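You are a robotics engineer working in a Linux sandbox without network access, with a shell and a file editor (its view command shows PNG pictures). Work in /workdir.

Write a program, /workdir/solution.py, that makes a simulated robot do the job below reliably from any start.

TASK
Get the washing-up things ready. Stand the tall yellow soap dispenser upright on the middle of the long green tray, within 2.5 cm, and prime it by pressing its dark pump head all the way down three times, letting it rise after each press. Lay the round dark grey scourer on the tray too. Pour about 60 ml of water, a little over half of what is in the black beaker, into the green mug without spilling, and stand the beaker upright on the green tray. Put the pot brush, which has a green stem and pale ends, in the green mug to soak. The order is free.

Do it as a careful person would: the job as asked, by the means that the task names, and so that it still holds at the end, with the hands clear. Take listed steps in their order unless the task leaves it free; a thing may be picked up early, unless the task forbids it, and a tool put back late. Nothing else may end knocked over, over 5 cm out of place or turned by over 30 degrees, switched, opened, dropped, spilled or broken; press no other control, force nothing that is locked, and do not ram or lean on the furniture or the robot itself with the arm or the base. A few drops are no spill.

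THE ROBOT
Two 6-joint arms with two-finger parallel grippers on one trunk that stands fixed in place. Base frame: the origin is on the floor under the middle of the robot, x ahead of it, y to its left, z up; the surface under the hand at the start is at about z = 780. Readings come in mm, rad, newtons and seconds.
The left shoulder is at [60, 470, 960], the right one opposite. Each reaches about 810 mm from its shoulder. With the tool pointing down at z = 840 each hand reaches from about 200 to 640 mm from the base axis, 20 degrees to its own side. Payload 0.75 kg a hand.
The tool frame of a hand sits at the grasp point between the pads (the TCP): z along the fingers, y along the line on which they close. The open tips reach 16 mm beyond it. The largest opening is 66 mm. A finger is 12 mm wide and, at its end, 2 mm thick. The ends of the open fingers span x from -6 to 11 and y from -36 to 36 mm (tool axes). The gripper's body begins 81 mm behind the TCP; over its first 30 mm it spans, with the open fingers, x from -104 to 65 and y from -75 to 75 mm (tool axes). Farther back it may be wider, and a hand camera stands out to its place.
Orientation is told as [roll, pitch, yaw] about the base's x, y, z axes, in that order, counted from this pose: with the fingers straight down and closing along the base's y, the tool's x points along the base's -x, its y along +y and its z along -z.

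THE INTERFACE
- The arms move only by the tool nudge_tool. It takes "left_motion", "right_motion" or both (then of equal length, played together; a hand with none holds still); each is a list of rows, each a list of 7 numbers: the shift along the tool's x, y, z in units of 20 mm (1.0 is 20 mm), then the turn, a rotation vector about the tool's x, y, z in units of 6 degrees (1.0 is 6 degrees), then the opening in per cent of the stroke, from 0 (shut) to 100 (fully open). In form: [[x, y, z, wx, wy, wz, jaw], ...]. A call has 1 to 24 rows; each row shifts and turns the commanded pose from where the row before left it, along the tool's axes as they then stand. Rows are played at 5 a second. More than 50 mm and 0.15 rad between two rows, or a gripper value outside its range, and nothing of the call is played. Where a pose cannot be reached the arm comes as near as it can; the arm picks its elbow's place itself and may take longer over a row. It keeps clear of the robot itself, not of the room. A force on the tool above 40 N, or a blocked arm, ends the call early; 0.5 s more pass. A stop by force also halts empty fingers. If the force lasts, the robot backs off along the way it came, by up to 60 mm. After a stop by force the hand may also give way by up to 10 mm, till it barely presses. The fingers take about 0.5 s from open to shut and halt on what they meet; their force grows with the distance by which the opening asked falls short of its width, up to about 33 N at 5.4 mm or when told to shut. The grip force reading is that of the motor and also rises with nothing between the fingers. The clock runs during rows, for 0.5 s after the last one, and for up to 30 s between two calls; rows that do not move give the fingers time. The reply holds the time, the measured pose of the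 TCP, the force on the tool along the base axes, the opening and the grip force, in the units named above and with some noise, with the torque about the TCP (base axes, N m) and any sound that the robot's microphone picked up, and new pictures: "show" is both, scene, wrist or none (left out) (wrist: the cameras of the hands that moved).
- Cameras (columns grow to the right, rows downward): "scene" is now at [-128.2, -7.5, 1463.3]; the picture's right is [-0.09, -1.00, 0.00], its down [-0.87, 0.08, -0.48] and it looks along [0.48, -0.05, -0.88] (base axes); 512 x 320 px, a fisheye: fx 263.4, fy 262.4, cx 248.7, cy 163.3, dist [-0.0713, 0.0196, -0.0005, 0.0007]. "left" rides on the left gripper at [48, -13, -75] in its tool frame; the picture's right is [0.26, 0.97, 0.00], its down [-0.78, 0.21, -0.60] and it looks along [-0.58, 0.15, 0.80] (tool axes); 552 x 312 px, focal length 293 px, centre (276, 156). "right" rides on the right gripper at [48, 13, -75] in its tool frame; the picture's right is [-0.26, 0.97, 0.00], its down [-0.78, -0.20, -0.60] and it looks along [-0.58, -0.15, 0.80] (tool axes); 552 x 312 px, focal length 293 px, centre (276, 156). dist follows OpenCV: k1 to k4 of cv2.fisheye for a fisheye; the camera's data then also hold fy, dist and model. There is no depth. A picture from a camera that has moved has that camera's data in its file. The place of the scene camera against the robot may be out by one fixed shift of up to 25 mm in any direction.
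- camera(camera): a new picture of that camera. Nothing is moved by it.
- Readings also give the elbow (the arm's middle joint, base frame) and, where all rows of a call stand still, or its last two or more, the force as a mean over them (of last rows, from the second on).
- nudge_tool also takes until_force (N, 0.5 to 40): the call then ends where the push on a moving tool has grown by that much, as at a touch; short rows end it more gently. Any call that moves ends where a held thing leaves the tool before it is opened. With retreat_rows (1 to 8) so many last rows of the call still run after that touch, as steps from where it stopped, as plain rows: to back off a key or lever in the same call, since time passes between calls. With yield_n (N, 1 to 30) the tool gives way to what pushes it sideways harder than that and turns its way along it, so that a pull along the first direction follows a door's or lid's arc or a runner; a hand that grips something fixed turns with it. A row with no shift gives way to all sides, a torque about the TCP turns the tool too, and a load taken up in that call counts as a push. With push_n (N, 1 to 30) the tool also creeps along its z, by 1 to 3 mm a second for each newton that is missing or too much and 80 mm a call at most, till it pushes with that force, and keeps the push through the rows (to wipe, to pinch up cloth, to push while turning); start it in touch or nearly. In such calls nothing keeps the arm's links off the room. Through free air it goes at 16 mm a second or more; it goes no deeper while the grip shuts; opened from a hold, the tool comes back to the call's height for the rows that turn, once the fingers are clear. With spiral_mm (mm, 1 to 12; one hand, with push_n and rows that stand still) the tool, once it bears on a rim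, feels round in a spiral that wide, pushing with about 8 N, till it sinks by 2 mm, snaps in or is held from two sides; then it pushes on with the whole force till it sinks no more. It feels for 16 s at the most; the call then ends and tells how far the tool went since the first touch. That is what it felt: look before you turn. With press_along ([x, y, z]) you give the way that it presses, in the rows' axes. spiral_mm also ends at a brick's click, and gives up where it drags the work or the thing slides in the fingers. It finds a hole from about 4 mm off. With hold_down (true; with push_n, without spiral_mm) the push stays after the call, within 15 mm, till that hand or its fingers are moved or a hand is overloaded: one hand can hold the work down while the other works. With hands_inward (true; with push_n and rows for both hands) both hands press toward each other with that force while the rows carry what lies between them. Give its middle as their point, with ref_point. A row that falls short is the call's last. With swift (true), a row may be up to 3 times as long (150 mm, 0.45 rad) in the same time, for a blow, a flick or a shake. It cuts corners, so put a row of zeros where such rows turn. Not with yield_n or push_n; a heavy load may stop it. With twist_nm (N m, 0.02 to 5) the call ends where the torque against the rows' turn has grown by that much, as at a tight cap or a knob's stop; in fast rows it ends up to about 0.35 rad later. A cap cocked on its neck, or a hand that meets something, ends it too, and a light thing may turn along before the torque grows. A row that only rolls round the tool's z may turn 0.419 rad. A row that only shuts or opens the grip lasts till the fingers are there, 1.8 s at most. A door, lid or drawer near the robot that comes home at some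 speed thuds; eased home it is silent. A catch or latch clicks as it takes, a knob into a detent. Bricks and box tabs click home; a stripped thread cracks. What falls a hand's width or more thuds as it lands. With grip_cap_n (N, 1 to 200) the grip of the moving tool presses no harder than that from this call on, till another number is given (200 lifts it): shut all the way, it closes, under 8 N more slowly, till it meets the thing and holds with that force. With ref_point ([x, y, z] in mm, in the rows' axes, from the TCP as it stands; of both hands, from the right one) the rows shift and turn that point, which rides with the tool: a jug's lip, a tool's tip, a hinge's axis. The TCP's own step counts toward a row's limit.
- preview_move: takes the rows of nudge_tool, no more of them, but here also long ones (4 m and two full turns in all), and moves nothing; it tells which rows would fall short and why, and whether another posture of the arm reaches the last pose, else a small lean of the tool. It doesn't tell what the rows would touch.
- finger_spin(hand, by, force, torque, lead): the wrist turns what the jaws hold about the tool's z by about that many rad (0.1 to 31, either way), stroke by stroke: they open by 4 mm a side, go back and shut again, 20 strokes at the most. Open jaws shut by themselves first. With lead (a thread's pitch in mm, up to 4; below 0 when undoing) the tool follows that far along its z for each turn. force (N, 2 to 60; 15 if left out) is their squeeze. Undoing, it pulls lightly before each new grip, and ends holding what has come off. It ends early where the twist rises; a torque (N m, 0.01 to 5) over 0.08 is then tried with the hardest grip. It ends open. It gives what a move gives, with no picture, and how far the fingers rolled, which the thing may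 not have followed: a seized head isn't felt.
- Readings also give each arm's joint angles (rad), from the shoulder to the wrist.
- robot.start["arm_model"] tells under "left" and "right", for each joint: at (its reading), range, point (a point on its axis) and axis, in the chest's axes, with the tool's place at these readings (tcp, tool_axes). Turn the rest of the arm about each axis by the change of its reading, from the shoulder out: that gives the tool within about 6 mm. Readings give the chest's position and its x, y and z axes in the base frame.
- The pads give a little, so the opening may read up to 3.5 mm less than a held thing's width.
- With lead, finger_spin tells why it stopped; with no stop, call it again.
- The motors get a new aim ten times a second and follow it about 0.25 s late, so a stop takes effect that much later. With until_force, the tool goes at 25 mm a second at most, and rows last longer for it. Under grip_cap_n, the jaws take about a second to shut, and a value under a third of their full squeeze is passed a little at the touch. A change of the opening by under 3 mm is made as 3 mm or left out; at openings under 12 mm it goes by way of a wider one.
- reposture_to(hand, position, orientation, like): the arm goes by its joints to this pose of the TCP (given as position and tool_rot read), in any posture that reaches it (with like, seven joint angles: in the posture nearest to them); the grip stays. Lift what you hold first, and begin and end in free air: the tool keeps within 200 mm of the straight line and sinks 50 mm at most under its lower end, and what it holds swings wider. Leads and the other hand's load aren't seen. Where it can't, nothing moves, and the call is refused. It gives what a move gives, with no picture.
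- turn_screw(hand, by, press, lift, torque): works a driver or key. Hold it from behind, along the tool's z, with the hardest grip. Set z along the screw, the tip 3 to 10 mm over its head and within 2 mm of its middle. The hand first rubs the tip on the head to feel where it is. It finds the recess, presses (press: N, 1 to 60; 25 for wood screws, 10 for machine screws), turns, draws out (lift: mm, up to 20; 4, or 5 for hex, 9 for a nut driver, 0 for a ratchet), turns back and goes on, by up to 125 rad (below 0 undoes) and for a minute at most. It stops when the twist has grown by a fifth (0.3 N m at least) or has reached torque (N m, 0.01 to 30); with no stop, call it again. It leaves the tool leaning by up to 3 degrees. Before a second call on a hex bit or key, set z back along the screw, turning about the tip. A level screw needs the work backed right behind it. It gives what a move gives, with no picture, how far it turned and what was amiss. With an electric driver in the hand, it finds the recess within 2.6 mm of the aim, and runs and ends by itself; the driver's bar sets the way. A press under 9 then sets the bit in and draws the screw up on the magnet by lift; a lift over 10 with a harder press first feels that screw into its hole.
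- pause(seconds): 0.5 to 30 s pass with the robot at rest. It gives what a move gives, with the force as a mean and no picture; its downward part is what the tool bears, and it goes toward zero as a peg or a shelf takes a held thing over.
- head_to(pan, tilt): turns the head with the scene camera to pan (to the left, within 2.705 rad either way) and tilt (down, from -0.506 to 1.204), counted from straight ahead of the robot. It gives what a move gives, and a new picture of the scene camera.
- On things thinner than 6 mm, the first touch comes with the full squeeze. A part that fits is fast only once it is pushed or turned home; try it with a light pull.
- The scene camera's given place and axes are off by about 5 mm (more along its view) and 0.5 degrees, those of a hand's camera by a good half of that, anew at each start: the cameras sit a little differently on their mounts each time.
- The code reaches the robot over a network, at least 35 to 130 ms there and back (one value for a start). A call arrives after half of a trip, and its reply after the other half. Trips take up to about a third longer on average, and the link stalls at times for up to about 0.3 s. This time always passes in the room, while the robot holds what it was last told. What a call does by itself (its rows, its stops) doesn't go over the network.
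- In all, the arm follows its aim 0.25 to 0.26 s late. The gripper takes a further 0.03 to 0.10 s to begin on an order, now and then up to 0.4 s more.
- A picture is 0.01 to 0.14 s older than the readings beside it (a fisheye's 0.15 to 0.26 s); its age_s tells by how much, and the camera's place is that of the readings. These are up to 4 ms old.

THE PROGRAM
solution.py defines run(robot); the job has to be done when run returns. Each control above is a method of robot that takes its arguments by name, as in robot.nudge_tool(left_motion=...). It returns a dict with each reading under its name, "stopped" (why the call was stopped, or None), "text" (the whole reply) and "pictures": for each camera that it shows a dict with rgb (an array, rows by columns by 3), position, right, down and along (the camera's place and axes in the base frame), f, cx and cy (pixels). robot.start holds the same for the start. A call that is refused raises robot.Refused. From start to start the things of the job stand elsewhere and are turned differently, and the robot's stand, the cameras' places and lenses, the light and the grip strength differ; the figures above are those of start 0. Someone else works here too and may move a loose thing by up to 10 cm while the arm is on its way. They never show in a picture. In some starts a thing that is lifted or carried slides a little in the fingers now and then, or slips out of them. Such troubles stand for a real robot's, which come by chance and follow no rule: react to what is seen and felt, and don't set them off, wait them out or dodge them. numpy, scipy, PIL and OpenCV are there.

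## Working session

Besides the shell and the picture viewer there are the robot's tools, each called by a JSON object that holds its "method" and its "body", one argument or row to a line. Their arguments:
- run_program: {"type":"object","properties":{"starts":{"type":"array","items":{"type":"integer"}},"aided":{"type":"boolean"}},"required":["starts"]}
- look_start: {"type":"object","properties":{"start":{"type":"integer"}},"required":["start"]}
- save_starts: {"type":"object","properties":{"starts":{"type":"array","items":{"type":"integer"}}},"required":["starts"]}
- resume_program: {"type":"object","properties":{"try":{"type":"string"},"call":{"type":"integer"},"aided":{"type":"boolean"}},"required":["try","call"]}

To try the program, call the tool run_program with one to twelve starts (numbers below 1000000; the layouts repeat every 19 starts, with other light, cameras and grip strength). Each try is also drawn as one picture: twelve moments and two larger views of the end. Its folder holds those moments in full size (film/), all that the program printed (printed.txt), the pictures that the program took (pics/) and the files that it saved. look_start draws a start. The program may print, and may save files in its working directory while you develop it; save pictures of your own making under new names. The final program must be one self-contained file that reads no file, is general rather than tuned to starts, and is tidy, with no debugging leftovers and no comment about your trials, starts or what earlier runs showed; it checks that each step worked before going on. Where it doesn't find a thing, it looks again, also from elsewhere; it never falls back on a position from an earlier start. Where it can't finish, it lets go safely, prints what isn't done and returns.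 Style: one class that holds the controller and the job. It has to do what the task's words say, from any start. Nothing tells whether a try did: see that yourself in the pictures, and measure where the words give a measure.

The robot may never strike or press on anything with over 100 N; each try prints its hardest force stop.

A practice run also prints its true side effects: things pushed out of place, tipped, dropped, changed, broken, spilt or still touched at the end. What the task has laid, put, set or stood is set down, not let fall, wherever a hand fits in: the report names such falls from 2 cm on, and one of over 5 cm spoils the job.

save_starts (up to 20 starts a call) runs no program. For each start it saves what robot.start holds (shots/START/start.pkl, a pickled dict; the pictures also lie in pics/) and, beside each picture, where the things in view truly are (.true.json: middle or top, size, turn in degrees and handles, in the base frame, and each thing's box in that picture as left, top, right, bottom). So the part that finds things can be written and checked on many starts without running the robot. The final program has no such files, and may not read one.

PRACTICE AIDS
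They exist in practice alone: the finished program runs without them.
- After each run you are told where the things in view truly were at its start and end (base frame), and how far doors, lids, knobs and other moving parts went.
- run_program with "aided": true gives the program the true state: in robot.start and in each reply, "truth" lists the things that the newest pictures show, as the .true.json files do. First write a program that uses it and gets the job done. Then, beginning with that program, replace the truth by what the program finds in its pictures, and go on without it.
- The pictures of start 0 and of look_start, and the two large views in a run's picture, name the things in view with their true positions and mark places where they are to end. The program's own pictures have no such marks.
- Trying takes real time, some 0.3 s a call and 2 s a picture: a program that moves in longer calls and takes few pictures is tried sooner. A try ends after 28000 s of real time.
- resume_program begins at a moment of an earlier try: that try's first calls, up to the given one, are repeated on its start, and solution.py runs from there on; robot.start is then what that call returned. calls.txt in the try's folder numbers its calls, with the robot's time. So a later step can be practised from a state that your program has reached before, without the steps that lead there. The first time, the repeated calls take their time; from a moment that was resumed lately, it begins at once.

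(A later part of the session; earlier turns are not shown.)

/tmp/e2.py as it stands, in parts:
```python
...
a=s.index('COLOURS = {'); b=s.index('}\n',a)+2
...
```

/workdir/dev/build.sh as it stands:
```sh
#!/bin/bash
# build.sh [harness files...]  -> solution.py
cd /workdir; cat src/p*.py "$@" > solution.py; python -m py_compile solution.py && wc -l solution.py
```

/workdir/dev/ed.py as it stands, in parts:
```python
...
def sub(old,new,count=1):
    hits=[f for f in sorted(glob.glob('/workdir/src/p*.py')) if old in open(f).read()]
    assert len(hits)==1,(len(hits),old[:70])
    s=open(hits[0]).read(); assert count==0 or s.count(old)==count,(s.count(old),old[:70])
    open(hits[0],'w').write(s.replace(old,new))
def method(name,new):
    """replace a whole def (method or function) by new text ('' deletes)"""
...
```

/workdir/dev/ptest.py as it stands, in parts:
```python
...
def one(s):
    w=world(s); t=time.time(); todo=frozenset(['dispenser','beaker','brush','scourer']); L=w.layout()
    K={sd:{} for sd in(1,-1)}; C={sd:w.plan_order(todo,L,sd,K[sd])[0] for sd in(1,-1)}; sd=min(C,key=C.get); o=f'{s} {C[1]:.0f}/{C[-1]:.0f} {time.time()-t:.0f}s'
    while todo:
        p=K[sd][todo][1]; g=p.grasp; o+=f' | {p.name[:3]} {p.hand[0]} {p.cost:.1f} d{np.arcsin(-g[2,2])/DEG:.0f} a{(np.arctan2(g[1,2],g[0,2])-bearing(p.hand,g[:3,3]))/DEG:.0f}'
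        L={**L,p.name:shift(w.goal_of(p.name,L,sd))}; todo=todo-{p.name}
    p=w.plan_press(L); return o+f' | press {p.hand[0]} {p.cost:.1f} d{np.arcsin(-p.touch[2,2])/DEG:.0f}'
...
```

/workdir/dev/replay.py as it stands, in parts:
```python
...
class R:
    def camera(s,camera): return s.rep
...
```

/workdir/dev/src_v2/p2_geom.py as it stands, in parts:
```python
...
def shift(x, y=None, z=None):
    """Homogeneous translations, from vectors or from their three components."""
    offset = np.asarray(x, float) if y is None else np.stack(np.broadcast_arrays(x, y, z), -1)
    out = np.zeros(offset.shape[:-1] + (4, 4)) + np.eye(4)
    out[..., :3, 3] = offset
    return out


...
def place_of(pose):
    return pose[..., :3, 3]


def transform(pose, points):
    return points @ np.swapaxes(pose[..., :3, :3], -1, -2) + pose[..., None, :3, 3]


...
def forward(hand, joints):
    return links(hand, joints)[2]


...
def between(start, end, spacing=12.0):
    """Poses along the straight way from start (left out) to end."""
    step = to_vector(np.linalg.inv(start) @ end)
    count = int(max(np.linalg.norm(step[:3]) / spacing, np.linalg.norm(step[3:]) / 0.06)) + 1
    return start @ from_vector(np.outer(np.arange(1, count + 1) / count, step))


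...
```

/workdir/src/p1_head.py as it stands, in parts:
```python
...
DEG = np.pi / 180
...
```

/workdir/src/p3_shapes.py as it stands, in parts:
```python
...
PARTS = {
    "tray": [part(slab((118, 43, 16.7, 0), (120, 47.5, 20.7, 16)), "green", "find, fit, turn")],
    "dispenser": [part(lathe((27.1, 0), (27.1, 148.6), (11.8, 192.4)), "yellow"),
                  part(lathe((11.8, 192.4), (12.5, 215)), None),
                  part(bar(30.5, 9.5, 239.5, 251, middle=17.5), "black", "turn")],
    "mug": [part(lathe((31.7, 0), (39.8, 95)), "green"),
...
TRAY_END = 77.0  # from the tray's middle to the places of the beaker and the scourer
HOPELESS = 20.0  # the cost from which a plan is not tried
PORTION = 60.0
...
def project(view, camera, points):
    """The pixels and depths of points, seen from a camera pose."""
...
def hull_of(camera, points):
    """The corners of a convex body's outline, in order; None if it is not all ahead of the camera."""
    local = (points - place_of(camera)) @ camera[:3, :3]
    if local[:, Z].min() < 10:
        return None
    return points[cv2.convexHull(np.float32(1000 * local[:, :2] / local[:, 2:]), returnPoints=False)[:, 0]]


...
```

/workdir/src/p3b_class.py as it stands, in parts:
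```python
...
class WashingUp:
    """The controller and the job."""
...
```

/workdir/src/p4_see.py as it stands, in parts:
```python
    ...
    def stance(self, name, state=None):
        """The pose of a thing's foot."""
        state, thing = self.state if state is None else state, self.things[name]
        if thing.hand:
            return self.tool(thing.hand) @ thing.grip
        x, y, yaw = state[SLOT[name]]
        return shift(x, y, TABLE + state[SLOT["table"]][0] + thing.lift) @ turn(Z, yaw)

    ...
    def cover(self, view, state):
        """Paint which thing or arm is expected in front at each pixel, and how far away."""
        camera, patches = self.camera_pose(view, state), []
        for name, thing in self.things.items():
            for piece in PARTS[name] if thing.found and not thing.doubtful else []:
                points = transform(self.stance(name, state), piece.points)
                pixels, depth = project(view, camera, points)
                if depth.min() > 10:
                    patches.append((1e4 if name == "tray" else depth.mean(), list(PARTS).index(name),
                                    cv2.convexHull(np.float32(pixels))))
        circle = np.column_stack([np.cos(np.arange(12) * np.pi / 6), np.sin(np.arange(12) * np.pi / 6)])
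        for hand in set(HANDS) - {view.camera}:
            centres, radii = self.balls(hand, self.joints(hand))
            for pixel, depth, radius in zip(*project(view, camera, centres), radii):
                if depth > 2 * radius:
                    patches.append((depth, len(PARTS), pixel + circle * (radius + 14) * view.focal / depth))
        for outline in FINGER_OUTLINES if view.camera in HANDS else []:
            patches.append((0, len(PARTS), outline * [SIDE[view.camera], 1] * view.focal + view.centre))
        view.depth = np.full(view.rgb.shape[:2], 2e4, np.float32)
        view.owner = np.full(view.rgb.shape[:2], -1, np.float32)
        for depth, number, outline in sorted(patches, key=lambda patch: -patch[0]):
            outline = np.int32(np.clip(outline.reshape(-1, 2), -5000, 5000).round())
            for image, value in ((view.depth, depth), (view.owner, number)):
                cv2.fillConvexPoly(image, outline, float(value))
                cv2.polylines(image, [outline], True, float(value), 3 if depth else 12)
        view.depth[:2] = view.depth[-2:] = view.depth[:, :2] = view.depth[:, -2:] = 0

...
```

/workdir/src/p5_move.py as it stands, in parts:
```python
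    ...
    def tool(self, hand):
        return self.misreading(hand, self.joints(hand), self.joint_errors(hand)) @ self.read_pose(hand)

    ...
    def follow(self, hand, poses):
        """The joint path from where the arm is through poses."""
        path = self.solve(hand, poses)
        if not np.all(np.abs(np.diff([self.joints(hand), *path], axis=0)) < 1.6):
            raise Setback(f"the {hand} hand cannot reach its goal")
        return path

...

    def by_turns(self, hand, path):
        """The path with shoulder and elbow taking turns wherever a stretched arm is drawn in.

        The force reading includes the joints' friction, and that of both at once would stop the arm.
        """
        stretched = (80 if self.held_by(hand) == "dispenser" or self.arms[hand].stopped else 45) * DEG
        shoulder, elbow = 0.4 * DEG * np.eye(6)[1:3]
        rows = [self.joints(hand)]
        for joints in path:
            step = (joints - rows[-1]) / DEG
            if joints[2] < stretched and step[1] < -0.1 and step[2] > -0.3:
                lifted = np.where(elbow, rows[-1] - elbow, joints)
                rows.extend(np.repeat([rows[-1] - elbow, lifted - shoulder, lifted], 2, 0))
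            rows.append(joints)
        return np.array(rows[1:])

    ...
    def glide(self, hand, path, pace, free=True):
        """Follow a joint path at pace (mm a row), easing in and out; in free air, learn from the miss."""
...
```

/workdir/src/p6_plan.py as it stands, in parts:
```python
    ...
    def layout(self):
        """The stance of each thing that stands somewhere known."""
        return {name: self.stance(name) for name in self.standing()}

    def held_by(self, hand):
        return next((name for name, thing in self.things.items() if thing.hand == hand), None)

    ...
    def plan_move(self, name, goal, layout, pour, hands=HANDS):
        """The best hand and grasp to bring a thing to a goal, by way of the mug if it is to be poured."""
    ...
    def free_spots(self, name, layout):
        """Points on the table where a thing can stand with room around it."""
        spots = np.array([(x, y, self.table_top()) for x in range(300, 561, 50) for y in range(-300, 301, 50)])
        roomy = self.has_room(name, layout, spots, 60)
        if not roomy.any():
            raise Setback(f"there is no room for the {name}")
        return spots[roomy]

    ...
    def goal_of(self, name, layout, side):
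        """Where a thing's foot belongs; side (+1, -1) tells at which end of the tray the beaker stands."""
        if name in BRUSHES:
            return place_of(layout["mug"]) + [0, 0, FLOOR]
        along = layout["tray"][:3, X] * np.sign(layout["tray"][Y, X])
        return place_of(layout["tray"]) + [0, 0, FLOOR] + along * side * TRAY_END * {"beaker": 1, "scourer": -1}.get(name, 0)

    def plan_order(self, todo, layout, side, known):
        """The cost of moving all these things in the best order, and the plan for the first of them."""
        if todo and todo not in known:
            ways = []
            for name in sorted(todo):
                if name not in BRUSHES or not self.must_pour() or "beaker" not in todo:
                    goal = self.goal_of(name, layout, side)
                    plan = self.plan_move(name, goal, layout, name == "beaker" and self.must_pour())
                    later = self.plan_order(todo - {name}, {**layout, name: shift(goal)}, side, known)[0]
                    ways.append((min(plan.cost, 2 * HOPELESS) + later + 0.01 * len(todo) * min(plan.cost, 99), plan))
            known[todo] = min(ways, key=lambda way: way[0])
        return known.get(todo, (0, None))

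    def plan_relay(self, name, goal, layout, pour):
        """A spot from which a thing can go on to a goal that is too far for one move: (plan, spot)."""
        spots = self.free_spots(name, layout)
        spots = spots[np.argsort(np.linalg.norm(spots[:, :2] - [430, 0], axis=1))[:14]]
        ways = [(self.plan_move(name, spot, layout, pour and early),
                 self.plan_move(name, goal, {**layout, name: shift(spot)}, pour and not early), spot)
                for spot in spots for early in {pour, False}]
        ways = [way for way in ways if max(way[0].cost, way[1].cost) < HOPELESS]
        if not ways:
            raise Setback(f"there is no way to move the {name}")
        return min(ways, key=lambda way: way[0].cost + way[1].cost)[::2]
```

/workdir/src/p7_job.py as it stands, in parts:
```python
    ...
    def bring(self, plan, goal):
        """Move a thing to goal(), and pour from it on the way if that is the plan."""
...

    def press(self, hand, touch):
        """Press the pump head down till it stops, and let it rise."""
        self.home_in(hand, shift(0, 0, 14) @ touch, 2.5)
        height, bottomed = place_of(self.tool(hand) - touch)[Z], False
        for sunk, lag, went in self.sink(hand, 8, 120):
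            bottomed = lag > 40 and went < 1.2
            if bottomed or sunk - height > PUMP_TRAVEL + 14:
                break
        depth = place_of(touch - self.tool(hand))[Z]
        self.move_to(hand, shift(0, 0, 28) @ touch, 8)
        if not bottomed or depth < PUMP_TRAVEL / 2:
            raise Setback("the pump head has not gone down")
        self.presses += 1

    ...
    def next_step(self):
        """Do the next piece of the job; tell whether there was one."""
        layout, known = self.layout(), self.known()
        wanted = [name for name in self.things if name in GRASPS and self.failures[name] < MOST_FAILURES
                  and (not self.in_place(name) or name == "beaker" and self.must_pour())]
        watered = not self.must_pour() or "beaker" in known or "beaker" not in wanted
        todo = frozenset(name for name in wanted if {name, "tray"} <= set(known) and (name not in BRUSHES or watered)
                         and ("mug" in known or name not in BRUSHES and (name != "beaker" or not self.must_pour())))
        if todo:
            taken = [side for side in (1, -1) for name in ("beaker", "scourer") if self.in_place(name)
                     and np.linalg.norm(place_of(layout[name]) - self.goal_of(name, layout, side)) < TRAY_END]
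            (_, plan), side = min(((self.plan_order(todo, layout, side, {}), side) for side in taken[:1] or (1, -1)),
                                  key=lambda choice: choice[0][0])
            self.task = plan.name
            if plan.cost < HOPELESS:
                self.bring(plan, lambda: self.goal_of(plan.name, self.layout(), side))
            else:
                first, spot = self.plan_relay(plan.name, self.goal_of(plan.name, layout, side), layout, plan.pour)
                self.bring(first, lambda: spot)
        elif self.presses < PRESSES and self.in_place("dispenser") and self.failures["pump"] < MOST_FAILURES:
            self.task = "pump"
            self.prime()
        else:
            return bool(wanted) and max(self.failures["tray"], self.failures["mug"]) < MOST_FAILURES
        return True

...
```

```bash
cd /workdir; cat dev/ed.py; cat > /tmp/e4.py <<'E'
exec(open('/workdir/dev/ed.py').read())
sub('''    """The corners of a convex body's outline, in order; None if it is not all ahead of the camera."""
    local = (points - place_of(camera)) @ camera[:3, :3]
    if local[:, Z].min() < 10:
        return None
    return points[cv2.convexHull(np.float32(1000 * local[:, :2] / local[:, 2:]), returnPoints=False)[:, 0]]
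''','''    """The corners of a convex body's outline, in order; None if it is mostly behind the camera."""
    local = (points - place_of(camera)) @ camera[:3, :3]
    ahead = local[:, Z] > 10
    if ahead.mean() < 0.6:
        return None
    flat = np.float32(1000 * local[ahead, :2] / local[ahead, 2:])
    return points[ahead][cv2.convexHull(flat, returnPoints=False)[:, 0]]
''')
sub('''                points = transform(self.stance(name, state), piece.points)
                pixels, depth = project(view, camera, points)
                if depth.min() > 10:
                    patches.append((1e4 if name == "tray" else depth.mean(), list(PARTS).index(name),
                                    cv2.convexHull(np.float32(pixels))))
''','''                pixels, depth = project(view, camera, transform(self.stance(name, state), piece.points))
                if np.mean(depth > 10) >= 0.6:
                    patches.append((1e4 if name == "tray" else depth[depth > 10].mean(), list(PARTS).index(name),
                                    cv2.convexHull(np.float32(pixels[depth > 10]))))
''')
method('by_turns','''    def by_turns(self, hand, path):
        """The path with shoulder and elbow taking turns wherever they work against each other at a stretch.

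        The force reading includes the joints' friction, and that of both at once would stop the arm.
        """
        both, rows = np.array([0, 1, 1, 0, 0, 0]), [self.joints(hand)]
        for joints in path:
            shoulder, elbow = (joints - rows[-1])[1:3] / DEG
            hard = self.arms[hand].stopped or (self.held_by(hand) == "dispenser" and shoulder < -0.1)
            if joints[2] < (80 if hard else 43) * DEG and min(shoulder, elbow) < -0.1 and max(shoulder, elbow) > -0.3:
                lifted = np.where(both, np.minimum(rows[-1], joints), joints)
                rows.extend(np.repeat([rows[-1] - 0.4 * DEG * both, lifted - 0.4 * DEG * both, lifted], 2, 0))
            rows.append(joints)
        return np.array(rows[1:])
''')
sub('''                    ways.append((min(plan.cost, 2 * HOPELESS) + later + 0.01 * len(todo) * min(plan.cost, 99), plan))
''','''                    cost = min(plan.cost, RELAY_COST[name == "scourer"] + 2)
                    ways.append((cost * (1 + 0.01 * len(todo)) + later, plan))
''')
method('plan_relay','''    def plan_relay(self, name, goal, layout, pour):
        """The best spot on the table from which a thing can go on to a goal in a second move: (cost, plan, spot)."""
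        spots, ways = self.free_spots(name, layout), []
        for spot in spots[np.argsort(np.linalg.norm(spots[:, :2] - [430, 0], axis=1))[:14]]:
            for early in {pour, False}:
                first = self.plan_move(name, spot, layout, early)
                second = self.plan_move(name, goal, {**layout, name: shift(spot)}, pour and not early)
                ways.append((first.cost + second.cost + RELAY_COST[name == "scourer"] + second.pour, first, spot))
        return min(ways, key=lambda way: way[0])
''')
sub('''            if plan.cost < HOPELESS:
                self.bring(plan, lambda: self.goal_of(plan.name, self.layout(), side))
            else:
                first, spot = self.plan_relay(plan.name, self.goal_of(plan.name, layout, side), layout, plan.pour)
                self.bring(first, lambda: spot)
''','''            self.deliver(plan, lambda: self.goal_of(plan.name, self.layout(), side))
''')
sub('''    def press(self, hand, touch):''','''    def deliver(self, plan, goal):
        """Bring a thing to goal(), or first to a handier spot on the table if the direct move is a poor one."""
        if plan.cost > max(RELAY_COST):
            cost, first, spot = self.plan_relay(plan.name, goal(), self.layout(), plan.pour)
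            if cost < plan.cost:
                return self.bring(first, lambda: spot)
        self.bring(plan, goal)

    def press(self, hand, touch):''')
sub('''HOPELESS = 20.0''','''RELAY_COST = (5.0, 3.0)  # of a second move, for things that can fall over and for the scourer
HOPELESS = 20.0''')
E
python /tmp/e4.py; dev/build.sh; cd dev; python - <<'E'
s=open('ptest.py').read()
s=s.replace("""        L={**L,p.name""","""        if p.cost>max(RELAY_COST):
            c,f,spot=w.plan_relay(p.name,w.goal_of(p.name,L,sd),L,p.pour); o+=f' RELAY {c:.1f} {f.hand[0]} {f.cost:.1f} {spot[:2]}'
        L={**L,p.name""")
open('ptest.py','w').write(s)
E
export OMP_NUM_THREADS=1 OPENBLAS_NUM_THREADS=1; python ptest.py
```

```text
import glob
def sub(old,new,count=1):
    hits=[f for f in sorted(glob.glob('/workdir/src/p*.py')) if old in open(f).read()]
    assert len(hits)==1,(len(hits),old[:70])
    s=open(hits[0]).read(); assert count==0 or s.count(old)==count,(s.count(old),old[:70])
    open(hits[0],'w').write(s.replace(old,new))
def method(name,new):
    """replace a whole def (method or function) by new text ('' deletes)"""
    import re
    for f in sorted(glob.glob('/workdir/src/p*.py')):
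        s=open(f).read(); m=re.search(r'^( *)def %s\(.*?(?=^\1(?:def |# |class )|^[^\s]|\Z)'%name,s[0:],re.S|re.M) if False else None
        L=s.split('\n')
        for i,l in enumerate(L):
            if re.match(r' *def %s\('%name,l) and len(l)-len(l.lstrip()) in (0,4):
                ind=len(l)-len(l.lstrip()); j=i+1
                while j<len(L) and (not L[j].strip() or len(L[j])-len(L[j].lstrip())>ind): j+=1
                k=j
                while not L[k-1].strip(): k-=1
                new=new.strip('\n')
                L[i:(k if new else j)]=new.split('\n') if new else []
                open(f,'w').write('\n'.join(L)); return
    raise KeyError(name)
1551 solution.py
[np.float64(41.4), np.float64(54.3), np.float64(63.1)]
0 1/4 1s | sco r 0.3 d58 a24 | dis l 0.1 d3 a24 | bea l 0.9 d40 a-36 | bru r 0.0 d80 a15 | press l 0.1 d33
1 2/7 1s | bea l 0.9 d33 a48 | bru r 0.0 d66 a-2 | dis l 0.0 d3 a24 | sco r 0.5 d32 a48 | press l 0.1 d33
2 1/6 1s | sco r 0.2 d70 a12 | dis r 0.0 d3 a12 | bea l 0.3 d40 a-60 | bru r 0.1 d66 a-48 | press l 0.1 d33
3 2/7 1s | bea l 0.3 d33 a60 | bru r 0.0 d66 a20 | sco r 1.3 d32 a-48 | dis l 0.0 d3 a24 | press l 0.2 d33
4 3/8 1s | dis l 0.0 d3 a-24 | bea l 1.7 d26 a-48 | bru r 0.2 d52 a-55 | sco r 1.4 d32 a24 | press l 0.3 d33
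5 1/2 1s | sco r 0.2 d70 a12 | dis l 0.1 d3 a-24 | bea l 0.9 d40 a-36 | bru r 0.0 d80 a-15 | press l 0.1 d33
6 2/7 1s | bea l 1.1 d33 a60 | bru r 0.2 d38 a-57 | sco r 0.2 d70 a-0 | dis l 0.1 d3 a-36 | press r 0.4 d33
7 2/3 1s | sco r 0.3 d70 a36 | bea r 1.8 d33 a-72 | dis r 0.0 d3 a-12 | bru r 0.1 d80 a53 | press r 0.0 d42
8 3/2 1s | bea l 0.3 d33 a60 | bru r 0.3 d38 a88 | sco l 1.7 d32 a24 | dis l 0.0 d9 a-12 | press l 0.0 d42
9 2/12 1s | sco r 1.2 d40 a73 | dis l 0.1 d3 a-24 | bea l 0.7 d40 a-48 | bru r 0.0 d66 a15 | press l 0.1 d33
10 2/6 1s | sco r 0.3 d58 a36 | dis r 0.0 d3 a-12 | bea l 1.4 d26 a-48 | bru r 0.3 d80 a84 | press r 0.1 d33
11 9/6 1s | bea r 0.1 d40 a-24 | bru r 0.0 d80 a-21 | dis l 1.2 d3 a-36 | sco l inf d32 a-72 RELAY 4.1 r 0.0 [500. -50.] | press r 0.1 d33
12 5/13 0s | sco r 3.1 d32 a48 | dis l 0.0 d3 a-24 | bea l 0.9 d40 a-48 | bru r 0.3 d66 a78 | press l 0.5 d33
13 2/3 1s | sco r 0.4 d58 a-36 | dis l 0.0 d3 a-24 | bea l 0.9 d26 a-60 | bru r 0.3 d38 a72 | press l 0.1 d33
14 2/2 1s | sco r 1.7 d40 a72 | bea r 0.3 d47 a-48 | bru r 0.0 d80 a16 | dis l 0.1 d3 a-24 | press r 0.1 d33
15 2/7 1s | bea l 1.1 d47 a-36 | bru l 0.0 d52 a-11 | sco r 1.0 d40 a-36 | dis l 0.0 d3 a-24 | press l 0.3 d33
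16 1/7 1s | bea l 0.4 d40 a36 | bru r 0.3 d66 a-75 | sco r 0.2 d70 a-24 | dis l 0.0 d9 a12 | press l 0.0 d42
17 3/6 1s | dis l 0.0 d3 a24 | bea l 1.8 d26 a-48 | bru r 0.3 d80 a84 | sco r 0.7 d40 a60 | press l 0.2 d33
18 2/6 1s | bea l 1.1 d40 a48 | bru r 0.1 d66 a37 | sco r 0.5 d32 a48 | dis l 0.0 d3 a24 | press l 0.1 d33
```

```bash
cd /workdir; cat > dev/hstop.py <<'E'

def run(robot):
    np.set_printoptions(precision=1,suppress=True,linewidth=200)
    class S:
        start=robot.start; Refused=robot.Refused
        def nudge_tool(s,**kw):
            r=robot.nudge_tool(**kw); print(len(kw['left_motion']),np.array(r['left_position']),np.array(r['left_force']),np.delete(r['left_joint angles'],2)/DEG,r['stopped'] and r['stopped'][:20]); return r
    w=WashingUp(S()); a=w.arms['left']; a.command=w.joints('left'); a.jaw=0; a.stopped=True
    q0=w.joints('left')
    up=w.tool('left'); 
    goal=np.array([47,48,59,73,39,-91])*DEG
    print(w.glide('left',w.follow('left',between(w.tool('left'),forward('left',goal))),12))
    print(w.glide('left',w.follow('left',between(w.tool('left'),forward('left',goal))),12))
    far=np.array([66,48,33,-10,47,-40])*DEG
    for k in range(2):
        print('out',w.glide('left',w.follow('left',between(w.tool('left'),forward('left',far))),18))
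        print('in',w.glide('left',w.follow('left',between(w.tool('left'),forward('left',goal))),18))
E
dev/build.sh dev/hstop.py
```

```text
1568 solution.py
```

{"method": "resume_program", "body": {
  "try": "021_start11",
  "call": 79
}}

```text
start 11: the program ran to its end; ended at 181 s after 11 calls; force stops 3, the hardest at 40 N; side effects: cup black tipped; cup black is still touched; cup black does not stay where it was left; picture: runs/022_start11/film.png
truly, at the start (base frame, mm): soap dispenser middle [573.0, 164.0, 887.0], turned -92.0 degrees; sponge tray middle [623.0, -52.0, 788.0], turned 83.0 degrees; soap pump middle [556.0, 164.0, 1024.0], slid to -0.0 (shut 0.0, open 14.0); steel scourer middle [467.0, -350.0, 793.0], turned 74.0 degrees; beaker middle [392.0, 73.0, 823.0], turned -120.0 degrees; tea mug middle [363.0, -190.0, 828.0], turned -124.0 degrees; pot brush middle [372.0, -386.0, 839.0], turned 174.0 degrees; water jug middle [400.0, 409.0, 845.0], turned -90.0 degrees
truly, at the end (base frame, mm): soap dispenser middle [617.0, -51.0, 891.0], turned -92.0 degrees; sponge tray middle [623.0, -52.0, 788.0], turned 83.0 degrees; soap pump middle [599.0, -50.0, 1028.0], slid to -0.0 (shut 0.0, open 14.0); steel scourer middle [467.0, -350.0, 793.0], turned 74.0 degrees; beaker middle [376.0, -166.0, 1061.0], turned -105.0 degrees; tea mug middle [363.0, -190.0, 828.0], turned -124.0 degrees; pot brush middle [372.0, -386.0, 839.0], turned 174.0 degrees; chilli pouch middle [630.0, -290.0, 790.0], turned 0.0 degrees
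truly, parts that move: soap pump slides from 0 (shut) to 14 (open) mm: -0 at the start, -0 to -0 on the way, -0 at the end; rice cooker cook key slides from 0 (shut) to 2 (open) mm: -0 at the start, -0 to -0 on the way, -0 at the end; cartridge lock lever slides from 0 (shut) to 28 (open) mm: 27.7 at the start, 27.7 to 27.7 on the way, 27.7 at the end; table stove knob turns from 0 (shut) to 150 (open) degrees: 0 at the start, 0 to 0 on the way, 0 at the end; rice cooker lid turns from 0 (shut) to 100 (open) degrees: -0 at the start, -0 to -0 on the way, -0 at the end; cartridge cover turns from 0 (shut) to 115 (open) degrees: -0 at the start, -0 to -0 on the way, -0 at the end
24 [ 410.1 -152.5  952. ] [ 11.1 -24.4   2.9] [ 64.3  51.5  41.2 -19.8  42.5 -40.8] None
24 [ 413.2 -143.8  944.8] [ 0.7 -0.9 -9.3] [ 61.8  49.   46.9 -10.   38.2 -45. ] None
24 [ 418.7 -138.2  941.4] [ 1.5 -3.   4.8] [ 58.4  47.6  50.5   6.5  34.4 -53.1] None
24 [ 428.3 -134.4  963. ] [  7.8 -11.7  -0.1] [ 54.8  45.7  53.   26.4  31.9 -65.5] None
20 [ 441.  -116.9  960. ] [ 2.7 -4.1  3.5] [ 47.2  47.3  58.3  72.4  38.8 -91.1] None
True
3 [ 440.9 -115.   951.7] [ 2.2 -3.2  5.3] [ 46.9  47.9  58.8  73.2  39.3 -91.1] None
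True
24 [ 376.2 -166.6 1069.8] [ 1.5 -0.1 -9.7] [ 64.8  43.3  38.4  -6.2  42.6 -40.5] None
22 [ 372.5 -173.9 1039.1] [-6.1 17.9 -3.5] [ 66.3  48.1  33.2 -10.8  47.5 -39.7] None
out True
24 [ 370.6 -174.7 1056.2] [ 2.7 -9.4  4.8] [ 66.6  47.   32.9 -11.4  46.8 -39.1] stopped in row 4 (le
in False
2 [ 376.6 -172.  1046.8] [-0.8  0.2  3.8] [ 65.6  47.5  33.4  -9.3  46.7 -40.1] None
out True
24 [ 377.7 -170.5 1057.9] [ 1.5 -5.1  5.7] [ 65.2  45.9  34.9  -7.9  45.  -40.2] stopped in row 12 (l
in False
```

```bash
cd /workdir; sed -i 's/rows\[-1\] - 0.4 \* DEG \* both, lifted - 0.4 \* DEG \* both/rows[-1] - 0.5 * DEG * both, lifted - 0.5 * DEG * both/' src/p5_move.py; dev/build.sh dev/hlog.py
```

```text
1654 solution.py
```

{"method": "run_program", "body": {
  "starts": [9,10,12,13,14,15,16,17],
  "aided": true
}}

```text
start 9: the program ran to its end; ended at 348 s after 229 calls; force stops 0; side effects: none; picture: runs/023_start9/film.png
truly, at the start (base frame, mm): soap dispenser middle [450.0, 287.0, 887.0], turned -157.0 degrees; sponge tray middle [600.0, 66.0, 788.0], turned 105.0 degrees; soap pump middle [443.0, 303.0, 1024.0], slid to -0.0 (shut 0.0, open 14.0); steel scourer middle [379.0, -231.0, 793.0], turned -148.0 degrees; beaker middle [412.0, 132.0, 823.0], turned 15.0 degrees; tea mug middle [299.0, 84.0, 828.0], turned 81.0 degrees; pot brush middle [352.0, -43.0, 839.0], turned 71.0 degrees; small pot middle [350.0, -750.0, 818.0], turned -90.0 degrees
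truly, at the end (base frame, mm): soap dispenser middle [587.0, 67.0, 891.0], turned 174.0 degrees; sponge tray middle [599.0, 66.0, 788.0], turned 105.0 degrees; soap pump middle [589.0, 84.0, 1028.0], slid to -0.0 (shut 0.0, open 14.0); steel scourer middle [616.0, -2.0, 797.0], turned 179.0 degrees; beaker middle [578.0, 138.0, 827.0], turned 39.0 degrees; tea mug middle [292.0, 21.0, 828.0], turned 81.0 degrees; pot brush middle [288.0, 1.0, 843.0], turned 79.0 degrees; water jug middle [350.0, 510.0, 845.0], turned -90.0 degrees
truly, parts that move: soap pump slides from 0 (shut) to 14 (open) mm: -0 at the start, -0 to 14 on the way, -0 at the end; table stove knob turns from 0 (shut) to 150 (open) degrees: 0 at the start, 0 to 0 on the way, 0 at the end; cartridge lock lever slides from 0 (shut) to 28 (open) mm: 27.7 at the start, 27.7 to 27.7 on the way, 27.7 at the end; cartridge cover turns from 0 (shut) to 115 (open) degrees: -0 at the start, -0 to -0 on the way, -0 at the end; sesame mill crank turns from 0 (shut) to 360 (open) degrees: -0 at the start, -0 to -0 on the way, -0 at the end; rice cooker cook key slides from 0 (shut) to 2 (open) mm: -0 at the start, -0 to -0 on the way, -0 at the end; rice cooker lid turns from 0 (shut) to 100 (open) degrees: -0 at the start, -0 to -0 on the way, -0 at the end
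Trying again: the dispenser is no longer where it was.
Trying again: the dispenser is no longer where it was.
All is done.
scoR disL disL disL beaL beaker 112.8ml moved:mug@111:63 mug 58.6ml bruL calls 229 t 348 cpu 27

start 10: the program ran to its end; ended at 424 s after 272 calls; force stops 3, the hardest at 40 N; side effects: none; picture: runs/023_start10/film.png
truly, at the start (base frame, mm): soap dispenser middle [497.0, 68.0, 887.0], turned -95.0 degrees; sponge tray middle [605.0, -39.0, 788.0], turned 99.0 degrees; soap pump middle [480.0, 70.0, 1024.0], slid to -0.0 (shut 0.0, open 14.0); steel scourer middle [478.0, -216.0, 793.0], turned 74.0 degrees; beaker middle [324.0, 103.0, 823.0], turned -50.0 degrees; tea mug middle [409.0, -58.0, 828.0], turned -11.0 degrees; pot brush middle [291.0, -201.0, 839.0], turned 134.0 degrees; water jug middle [350.0, 410.0, 845.0], turned -90.0 degrees; rice measure middle [540.0, 470.0, 815.0], turned -90.0 degrees
truly, at the end (base frame, mm): soap dispenser middle [603.0, -37.0, 891.0], turned -96.0 degrees; sponge tray middle [606.0, -38.0, 788.0], turned 99.0 degrees; soap pump middle [586.0, -35.0, 1028.0], slid to -0.0 (shut 0.0, open 14.0); steel scourer middle [615.0, -110.0, 797.0], turned 64.0 degrees; beaker middle [593.0, 36.0, 827.0], turned -14.0 degrees; tea mug middle [409.0, -57.0, 828.0], turned -10.0 degrees; pot brush middle [396.0, -55.0, 843.0], turned 51.0 degrees; water jug middle [350.0, 410.0, 845.0], turned -90.0 degrees
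truly, parts that move: soap pump slides from 0 (shut) to 14 (open) mm: -0 at the start, -0 to 14 on the way, -0 at the end; table stove knob turns from 0 (shut) to 150 (open) degrees: 0 at the start, 0 to 0 on the way, 0 at the end; cartridge lock lever slides from 0 (shut) to 28 (open) mm: 27.7 at the start, 27.7 to 27.7 on the way, 27.7 at the end; cartridge cover turns from 0 (shut) to 115 (open) degrees: -0 at the start, -0 to -0 on the way, -0 at the end; rice cooker cook key slides from 0 (shut) to 2 (open) mm: -0 at the start, -0 to -0 on the way, -0 at the end; sesame mill crank turns from 0 (shut) to 360 (open) degrees: -0 at the start, -0 to -0 on the way, -0 at the end; rice cooker lid turns from 0 (shut) to 100 (open) degrees: -0 at the start, -0 to -0 on the way, -0 at the end
Trying again: the dispenser is no longer where it was.
Trying again: the right arm is held up.
Trying again: the dispenser is no longer where it was.
All is done.
scoR disR disR stop@74:stopped in r stop@75:stopped in r stop@76:stopped in r disR disR beaL beaker 111.2ml mug 60.2ml bruR calls 272 t 424 cpu 30

start 12: the program ran to its end; ended at 681 s after 435 calls; force stops 0; side effects: none; picture: runs/023_start12/film.png
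truly, at the start (base frame, mm): soap dispenser middle [434.0, 283.0, 887.0], turned 130.0 degrees; sponge tray middle [639.0, 58.0, 788.0], turned -82.0 degrees; soap pump middle [447.0, 294.0, 1024.0], slid to -0.0 (shut 0.0, open 14.0); steel scourer middle [508.0, -302.0, 793.0], turned -176.0 degrees; beaker middle [448.0, 190.0, 823.0], turned -97.0 degrees; tea mug middle [399.0, -39.0, 828.0], turned -136.0 degrees; pot brush middle [325.0, -240.0, 839.0], turned -60.0 degrees
truly, at the end (base frame, mm): soap dispenser middle [632.0, 56.0, 891.0], turned 135.0 degrees; sponge tray middle [639.0, 58.0, 788.0], turned -82.0 degrees; soap pump middle [645.0, 68.0, 1028.0], slid to -0.0 (shut 0.0, open 14.0); steel scourer middle [652.0, -16.0, 797.0], turned -147.0 degrees; beaker middle [626.0, 129.0, 827.0], turned -80.0 degrees; tea mug middle [441.0, 50.0, 828.0], turned -139.0 degrees; pot brush middle [449.0, 61.0, 843.0], turned -104.0 degrees; water jug middle [400.0, 460.0, 845.0], turned -90.0 degrees
truly, parts that move: soap pump slides from 0 (shut) to 14 (open) mm: -0 at the start, -0 to 14 on the way, -0 at the end; table stove knob turns from 0 (shut) to 150 (open) degrees: 0 at the start, 0 to 0 on the way, 0 at the end; cartridge lock lever slides from 0 (shut) to 28 (open) mm: 27.7 at the start, 27.7 to 27.7 on the way, 27.7 at the end; cartridge cover turns from 0 (shut) to 115 (open) degrees: -0 at the start, -0 to -0 on the way, -0 at the end; rice cooker cook key slides from 0 (shut) to 2 (open) mm: -0 at the start, -0 to -0 on the way, -0 at the end; rice cooker lid turns from 0 (shut) to 100 (open) degrees: -0 at the start, -0 to -0 on the way, -0 at the end
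Trying again: the right hand cannot reach its goal.
Trying again: the right hand cannot reach its goal.
Trying again: the dispenser is no longer where it was.
Trying again: the dispenser is no longer where it was.
Trying again: the dispenser is no longer where it was.
Trying again: the right hand cannot reach its goal.
Trying again: the right hand cannot reach its goal.
All is done.
scoR scoR moved:mug@67:99 disL disL disL disL beaL beaker 111.4ml mug 59.1ml bruR scoR scoR scoR calls 435 t 681 cpu 47

start 13: the program ran to its end; ended at 323 s after 219 calls; force stops 0; side effects: none; picture: runs/023_start13/film.png
truly, at the start (base frame, mm): soap dispenser middle [518.0, 232.0, 887.0], turned -137.0 degrees; sponge tray middle [581.0, 19.0, 788.0], turned -104.0 degrees; soap pump middle [506.0, 245.0, 1024.0], slid to -0.0 (shut 0.0, open 14.0); steel scourer middle [355.0, -93.0, 793.0], turned -85.0 degrees; beaker middle [395.0, 254.0, 823.0], turned -168.0 degrees; tea mug middle [390.0, 34.0, 828.0], turned 103.0 degrees; pot brush middle [387.0, -260.0, 839.0], turned 106.0 degrees; small pot middle [350.0, -750.0, 818.0], turned -90.0 degrees
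truly, at the end (base frame, mm): soap dispenser middle [574.0, 21.0, 891.0], turned -151.0 degrees; sponge tray middle [581.0, 18.0, 788.0], turned -104.0 degrees; soap pump middle [566.0, 36.0, 1028.0], slid to -0.0 (shut 0.0, open 14.0); steel scourer middle [559.0, -53.0, 797.0], turned -77.0 degrees; beaker middle [603.0, 89.0, 827.0], turned -157.0 degrees; tea mug middle [390.0, 34.0, 828.0], turned 103.0 degrees; pot brush middle [391.0, 19.0, 843.0], turned 77.0 degrees; water jug middle [350.0, 510.0, 845.0], turned -90.0 degrees
truly, parts that move: soap pump slides from 0 (shut) to 14 (open) mm: -0 at the start, -0 to 14 on the way, -0 at the end; table stove knob turns from 0 (shut) to 150 (open) degrees: 0 at the start, 0 to 0 on the way, 0 at the end; cartridge lock lever slides from 0 (shut) to 28 (open) mm: 27.7 at the start, 27.7 to 27.7 on the way, 27.7 at the end; cartridge cover turns from 0 (shut) to 115 (open) degrees: -0 at the start, -0 to -0 on the way, -0 at the end; sesame mill crank turns from 0 (shut) to 360 (open) degrees: -0 at the start, -0 to -0 on the way, -0 at the end; salad spinner lid turns from 0 (shut) to 100 (open) degrees: -0 at the start, -0 to -0 on the way, -0 at the end; rice cooker cook key slides from 0 (shut) to 2 (open) mm: -0 at the start, -0 to -0 on the way, -0 at the end; rice cooker lid turns from 0 (shut) to 100 (open) degrees: -0 at the start, -0 to -0 on the way, -0 at the end
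Trying again: the scourer is no longer where it was.
All is done.
scoR moved:sco@18:69 scoR disL beaL beaker 112.0ml mug 58.7ml bruR calls 219 t 323 cpu 26

start 14: the program ran to its end; ended at 464 s after 240 calls; force stops 7, the hardest at 40 N; side effects: none; picture: runs/023_start14/film.png
truly, at the start (base frame, mm): soap dispenser middle [445.0, 168.0, 887.0], turned 162.0 degrees; sponge tray middle [594.0, -17.0, 788.0], turned -69.0 degrees; soap pump middle [450.0, 184.0, 1024.0], slid to -0.0 (shut 0.0, open 14.0); steel scourer middle [477.0, -363.0, 793.0], turned 121.0 degrees; beaker middle [377.0, 61.0, 823.0], turned -41.0 degrees; tea mug middle [406.0, -93.0, 828.0], turned -71.0 degrees; pot brush middle [295.0, -188.0, 839.0], turned 66.0 degrees; water jug middle [400.0, 410.0, 845.0], turned -90.0 degrees
truly, at the end (base frame, mm): soap dispenser middle [442.0, 155.0, 887.0], turned 161.0 degrees; sponge tray middle [594.0, -15.0, 788.0], turned -69.0 degrees; soap pump middle [448.0, 171.0, 1024.0], slid to -0.0 (shut 0.0, open 14.0); steel scourer middle [563.0, 64.0, 797.0], turned 92.0 degrees; beaker middle [623.0, -87.0, 827.0], turned -41.0 degrees; tea mug middle [405.0, -93.0, 828.0], turned -71.0 degrees; pot brush middle [398.0, -82.0, 843.0], turned 48.0 degrees; water jug middle [400.0, 410.0, 845.0], turned -90.0 degrees
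truly, parts that move: soap pump slides from 0 (shut) to 14 (open) mm: -0 at the start, -0 to -0 on the way, -0 at the end; table stove knob turns from 0 (shut) to 150 (open) degrees: 0 at the start, 0 to 0 on the way, 0 at the end; cartridge lock lever slides from 0 (shut) to 28 (open) mm: 27.7 at the start, 27.7 to 27.7 on the way, 27.7 at the end; cartridge cover turns from 0 (shut) to 115 (open) degrees: -0 at the start, -0 to -0 on the way, -0 at the end; rice cooker cook key slides from 0 (shut) to 2 (open) mm: -0 at the start, -0 to -0 on the way, -0 at the end; rice cooker lid turns from 0 (shut) to 100 (open) degrees: -0 at the start, -0 to -0 on the way, -0 at the end; sesame mill crank turns from 0 (shut) to 360 (open) degrees: -0 at the start, -0 to -0 on the way, -0 at the end
Trying again: the right arm is held up.
Trying again: the dispenser is no longer where it was.
Trying again: the right hand does not get to its goal.
Trying again: the right arm is held up.
Trying again: the dispenser is no longer where it was.
Trying again: the dispenser is no longer where it was.
Not done: the dispenser is not in its place; the pump has been pressed 0 times.
scoR beaR beaker 112.7ml mug 61.3ml bruR disR stop@153:stopped in r stop@154:stopped in r stop@155:stopped in r disR disR disR stop@203:stopped in r stop@208:stopped in r stop@209:stopped in r stop@210:stopped in r disR disR calls 240 t 464 cpu 32

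start 15: the program ran to its end; ended at 317 s after 211 calls; force stops 0; side effects: none; picture: runs/023_start15/film.png
truly, at the start (base frame, mm): soap dispenser middle [528.0, 331.0, 887.0], turned -101.0 degrees; sponge tray middle [608.0, 22.0, 788.0], turned -75.0 degrees; soap pump middle [511.0, 334.0, 1024.0], slid to -0.0 (shut 0.0, open 14.0); steel scourer middle [528.0, -202.0, 793.0], turned 24.0 degrees; beaker middle [400.0, 95.0, 823.0], turned -150.0 degrees; tea mug middle [422.0, -26.0, 828.0], turned -95.0 degrees; pot brush middle [363.0, -130.0, 839.0], turned -74.0 degrees; floor fan vanes middle [12.0, -736.0, 990.0], turned to 0.0 degrees (shut 0.0, open 180.0)
truly, at the end (base frame, mm): soap dispenser middle [602.0, 24.0, 891.0], turned -112.0 degrees; sponge tray middle [610.0, 23.0, 788.0], turned -75.0 degrees; soap pump middle [586.0, 30.0, 1028.0], slid to -0.0 (shut 0.0, open 14.0); steel scourer middle [626.0, -46.0, 797.0], turned 7.0 degrees; beaker middle [591.0, 92.0, 827.0], turned -125.0 degrees; tea mug middle [422.0, -26.0, 828.0], turned -95.0 degrees; pot brush middle [423.0, -13.0, 843.0], turned -65.0 degrees; water jug middle [400.0, 510.0, 845.0], turned -90.0 degrees; floor fan vanes middle [12.0, -736.0, 990.0], turned to 0.0 degrees (shut 0.0, open 180.0)
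truly, parts that move: soap pump slides from 0 (shut) to 14 (open) mm: -0 at the start, -0 to 14 on the way, -0 at the end; floor fan vanes turns from 0 (shut) to 180 (open) degrees: 0 at the start, 0 to 0 on the way, 0 at the end; table stove knob turns from 0 (shut) to 150 (open) degrees: 0 at the start, 0 to 0 on the way, 0 at the end; cartridge lock lever slides from 0 (shut) to 28 (open) mm: 27.7 at the start, 27.7 to 27.7 on the way, 27.7 at the end; cartridge cover turns from 0 (shut) to 115 (open) degrees: -0 at the start, -0 to -0 on the way, -0 at the end; sesame mill crank turns from 0 (shut) to 360 (open) degrees: -0 at the start, -0 to -0 on the way, -0 at the end; rice cooker cook key slides from 0 (shut) to 2 (open) mm: -0 at the start, -0 to -0 on the way, -0 at the end; rice cooker lid turns from 0 (shut) to 100 (open) degrees: -0 at the start, -0 to -0 on the way, -0 at the end
All is done.
scoR disL beaL beaker 111.5ml mug 59.7ml bruL calls 211 t 317 cpu 21

start 16: the program ran to its end; ended at 307 s after 207 calls; force stops 0; side effects: none; picture: runs/023_start16/film.png
truly, at the start (base frame, mm): soap dispenser middle [488.0, 276.0, 887.0], turned -60.0 degrees; sponge tray middle [534.0, 25.0, 788.0], turned -118.0 degrees; soap pump middle [473.0, 267.0, 1024.0], slid to -0.0 (shut 0.0, open 14.0); steel scourer middle [465.0, -319.0, 793.0], turned -103.0 degrees; beaker middle [370.0, 154.0, 823.0], turned 103.0 degrees; tea mug middle [344.0, 0.0, 828.0], turned -107.0 degrees; pot brush middle [386.0, -209.0, 839.0], turned -37.0 degrees; water jug middle [350.0, 460.0, 845.0], turned -90.0 degrees; rice measure middle [540.0, 520.0, 815.0], turned -90.0 degrees; steel rice bowl middle [545.0, 385.0, 808.0],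 turned -90.0 degrees
truly, at the end (base frame, mm): soap dispenser middle [536.0, 30.0, 891.0], turned -79.0 degrees; sponge tray middle [534.0, 25.0, 788.0], turned -118.0 degrees; soap pump middle [519.0, 27.0, 1028.0], slid to -0.0 (shut 0.0, open 14.0); steel scourer middle [500.0, -41.0, 797.0], turned -78.0 degrees; beaker middle [575.0, 95.0, 827.0], turned 100.0 degrees; tea mug middle [344.0, 0.0, 828.0], turned -107.0 degrees; pot brush middle [350.0, 13.0, 843.0], turned 35.0 degrees; water jug middle [350.0, 460.0, 845.0], turned -90.0 degrees; rice measure middle [540.0, 520.0, 815.0], turned -90.0 degrees
truly, parts that move: soap pump slides from 0 (shut) to 14 (open) mm: -0 at the start, -0 to 14 on the way, -0 at the end; cartridge lock lever slides from 0 (shut) to 28 (open) mm: 27.7 at the start, 27.7 to 27.7 on the way, 27.7 at the end; table stove knob turns from 0 (shut) to 150 (open) degrees: 0 at the start, 0 to 0 on the way, 0 at the end; rice cooker cook key slides from 0 (shut) to 2 (open) mm: -0 at the start, -0 to -0 on the way, -0 at the end; cartridge cover turns from 0 (shut) to 115 (open) degrees: -0 at the start, -0 to -0 on the way, -0 at the end; rice cooker lid turns from 0 (shut) to 100 (open) degrees: -0 at the start, -0 to -0 on the way, -0 at the end; sesame mill crank turns from 0 (shut) to 360 (open) degrees: -0 at the start, -0 to -0 on the way, -0 at the end
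All is done.
beaL beaker 111.2ml mug 61.8ml bruR scoR disL calls 207 t 307 cpu 23

start 17: the program ran to its end; ended at 329 s after 212 calls; force stops 0; side effects: none; picture: runs/023_start17/film.png
truly, at the start (base frame, mm): soap dispenser middle [543.0, 267.0, 887.0], turned 36.0 degrees; sponge tray middle [601.0, 18.0, 788.0], turned -74.0 degrees; soap pump middle [553.0, 253.0, 1024.0], slid to -0.0 (shut 0.0, open 14.0); steel scourer middle [479.0, -250.0, 793.0], turned 84.0 degrees; beaker middle [326.0, 77.0, 823.0], turned -94.0 degrees; tea mug middle [338.0, -89.0, 828.0], turned 168.0 degrees; pot brush middle [396.0, -325.0, 839.0], turned 108.0 degrees
truly, at the end (base frame, mm): soap dispenser middle [598.0, 15.0, 891.0], turned 19.0 degrees; sponge tray middle [601.0, 18.0, 788.0], turned -73.0 degrees; soap pump middle [604.0, -2.0, 1028.0], slid to -0.0 (shut 0.0, open 14.0); steel scourer middle [624.0, -48.0, 797.0], turned 69.0 degrees; beaker middle [576.0, 90.0, 827.0], turned -62.0 degrees; tea mug middle [338.0, -89.0, 828.0], turned 168.0 degrees; pot brush middle [352.0, -90.0, 843.0], turned 53.0 degrees; water jug middle [400.0, 460.0, 845.0], turned -90.0 degrees
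truly, parts that move: soap pump slides from 0 (shut) to 14 (open) mm: -0 at the start, -0 to 14 on the way, -0 at the end; cartridge lock lever slides from 0 (shut) to 28 (open) mm: 27.7 at the start, 27.7 to 27.7 on the way, 27.7 at the end; table stove knob turns from 0 (shut) to 150 (open) degrees: 0 at the start, 0 to 0 on the way, 0 at the end; rice cooker cook key slides from 0 (shut) to 2 (open) mm: -0 at the start, -0 to -0 on the way, -0 at the end; rice cooker lid turns from 0 (shut) to 100 (open) degrees: -0 at the start, -0 to -0 on the way, -0 at the end; cartridge cover turns from 0 (shut) to 115 (open) degrees: -0 at the start, -0 to -0 on the way, -0 at the end
All is done.
disL beaL beaker 113.0ml mug 59.4ml bruR scoR calls 212 t 329 cpu 23
```

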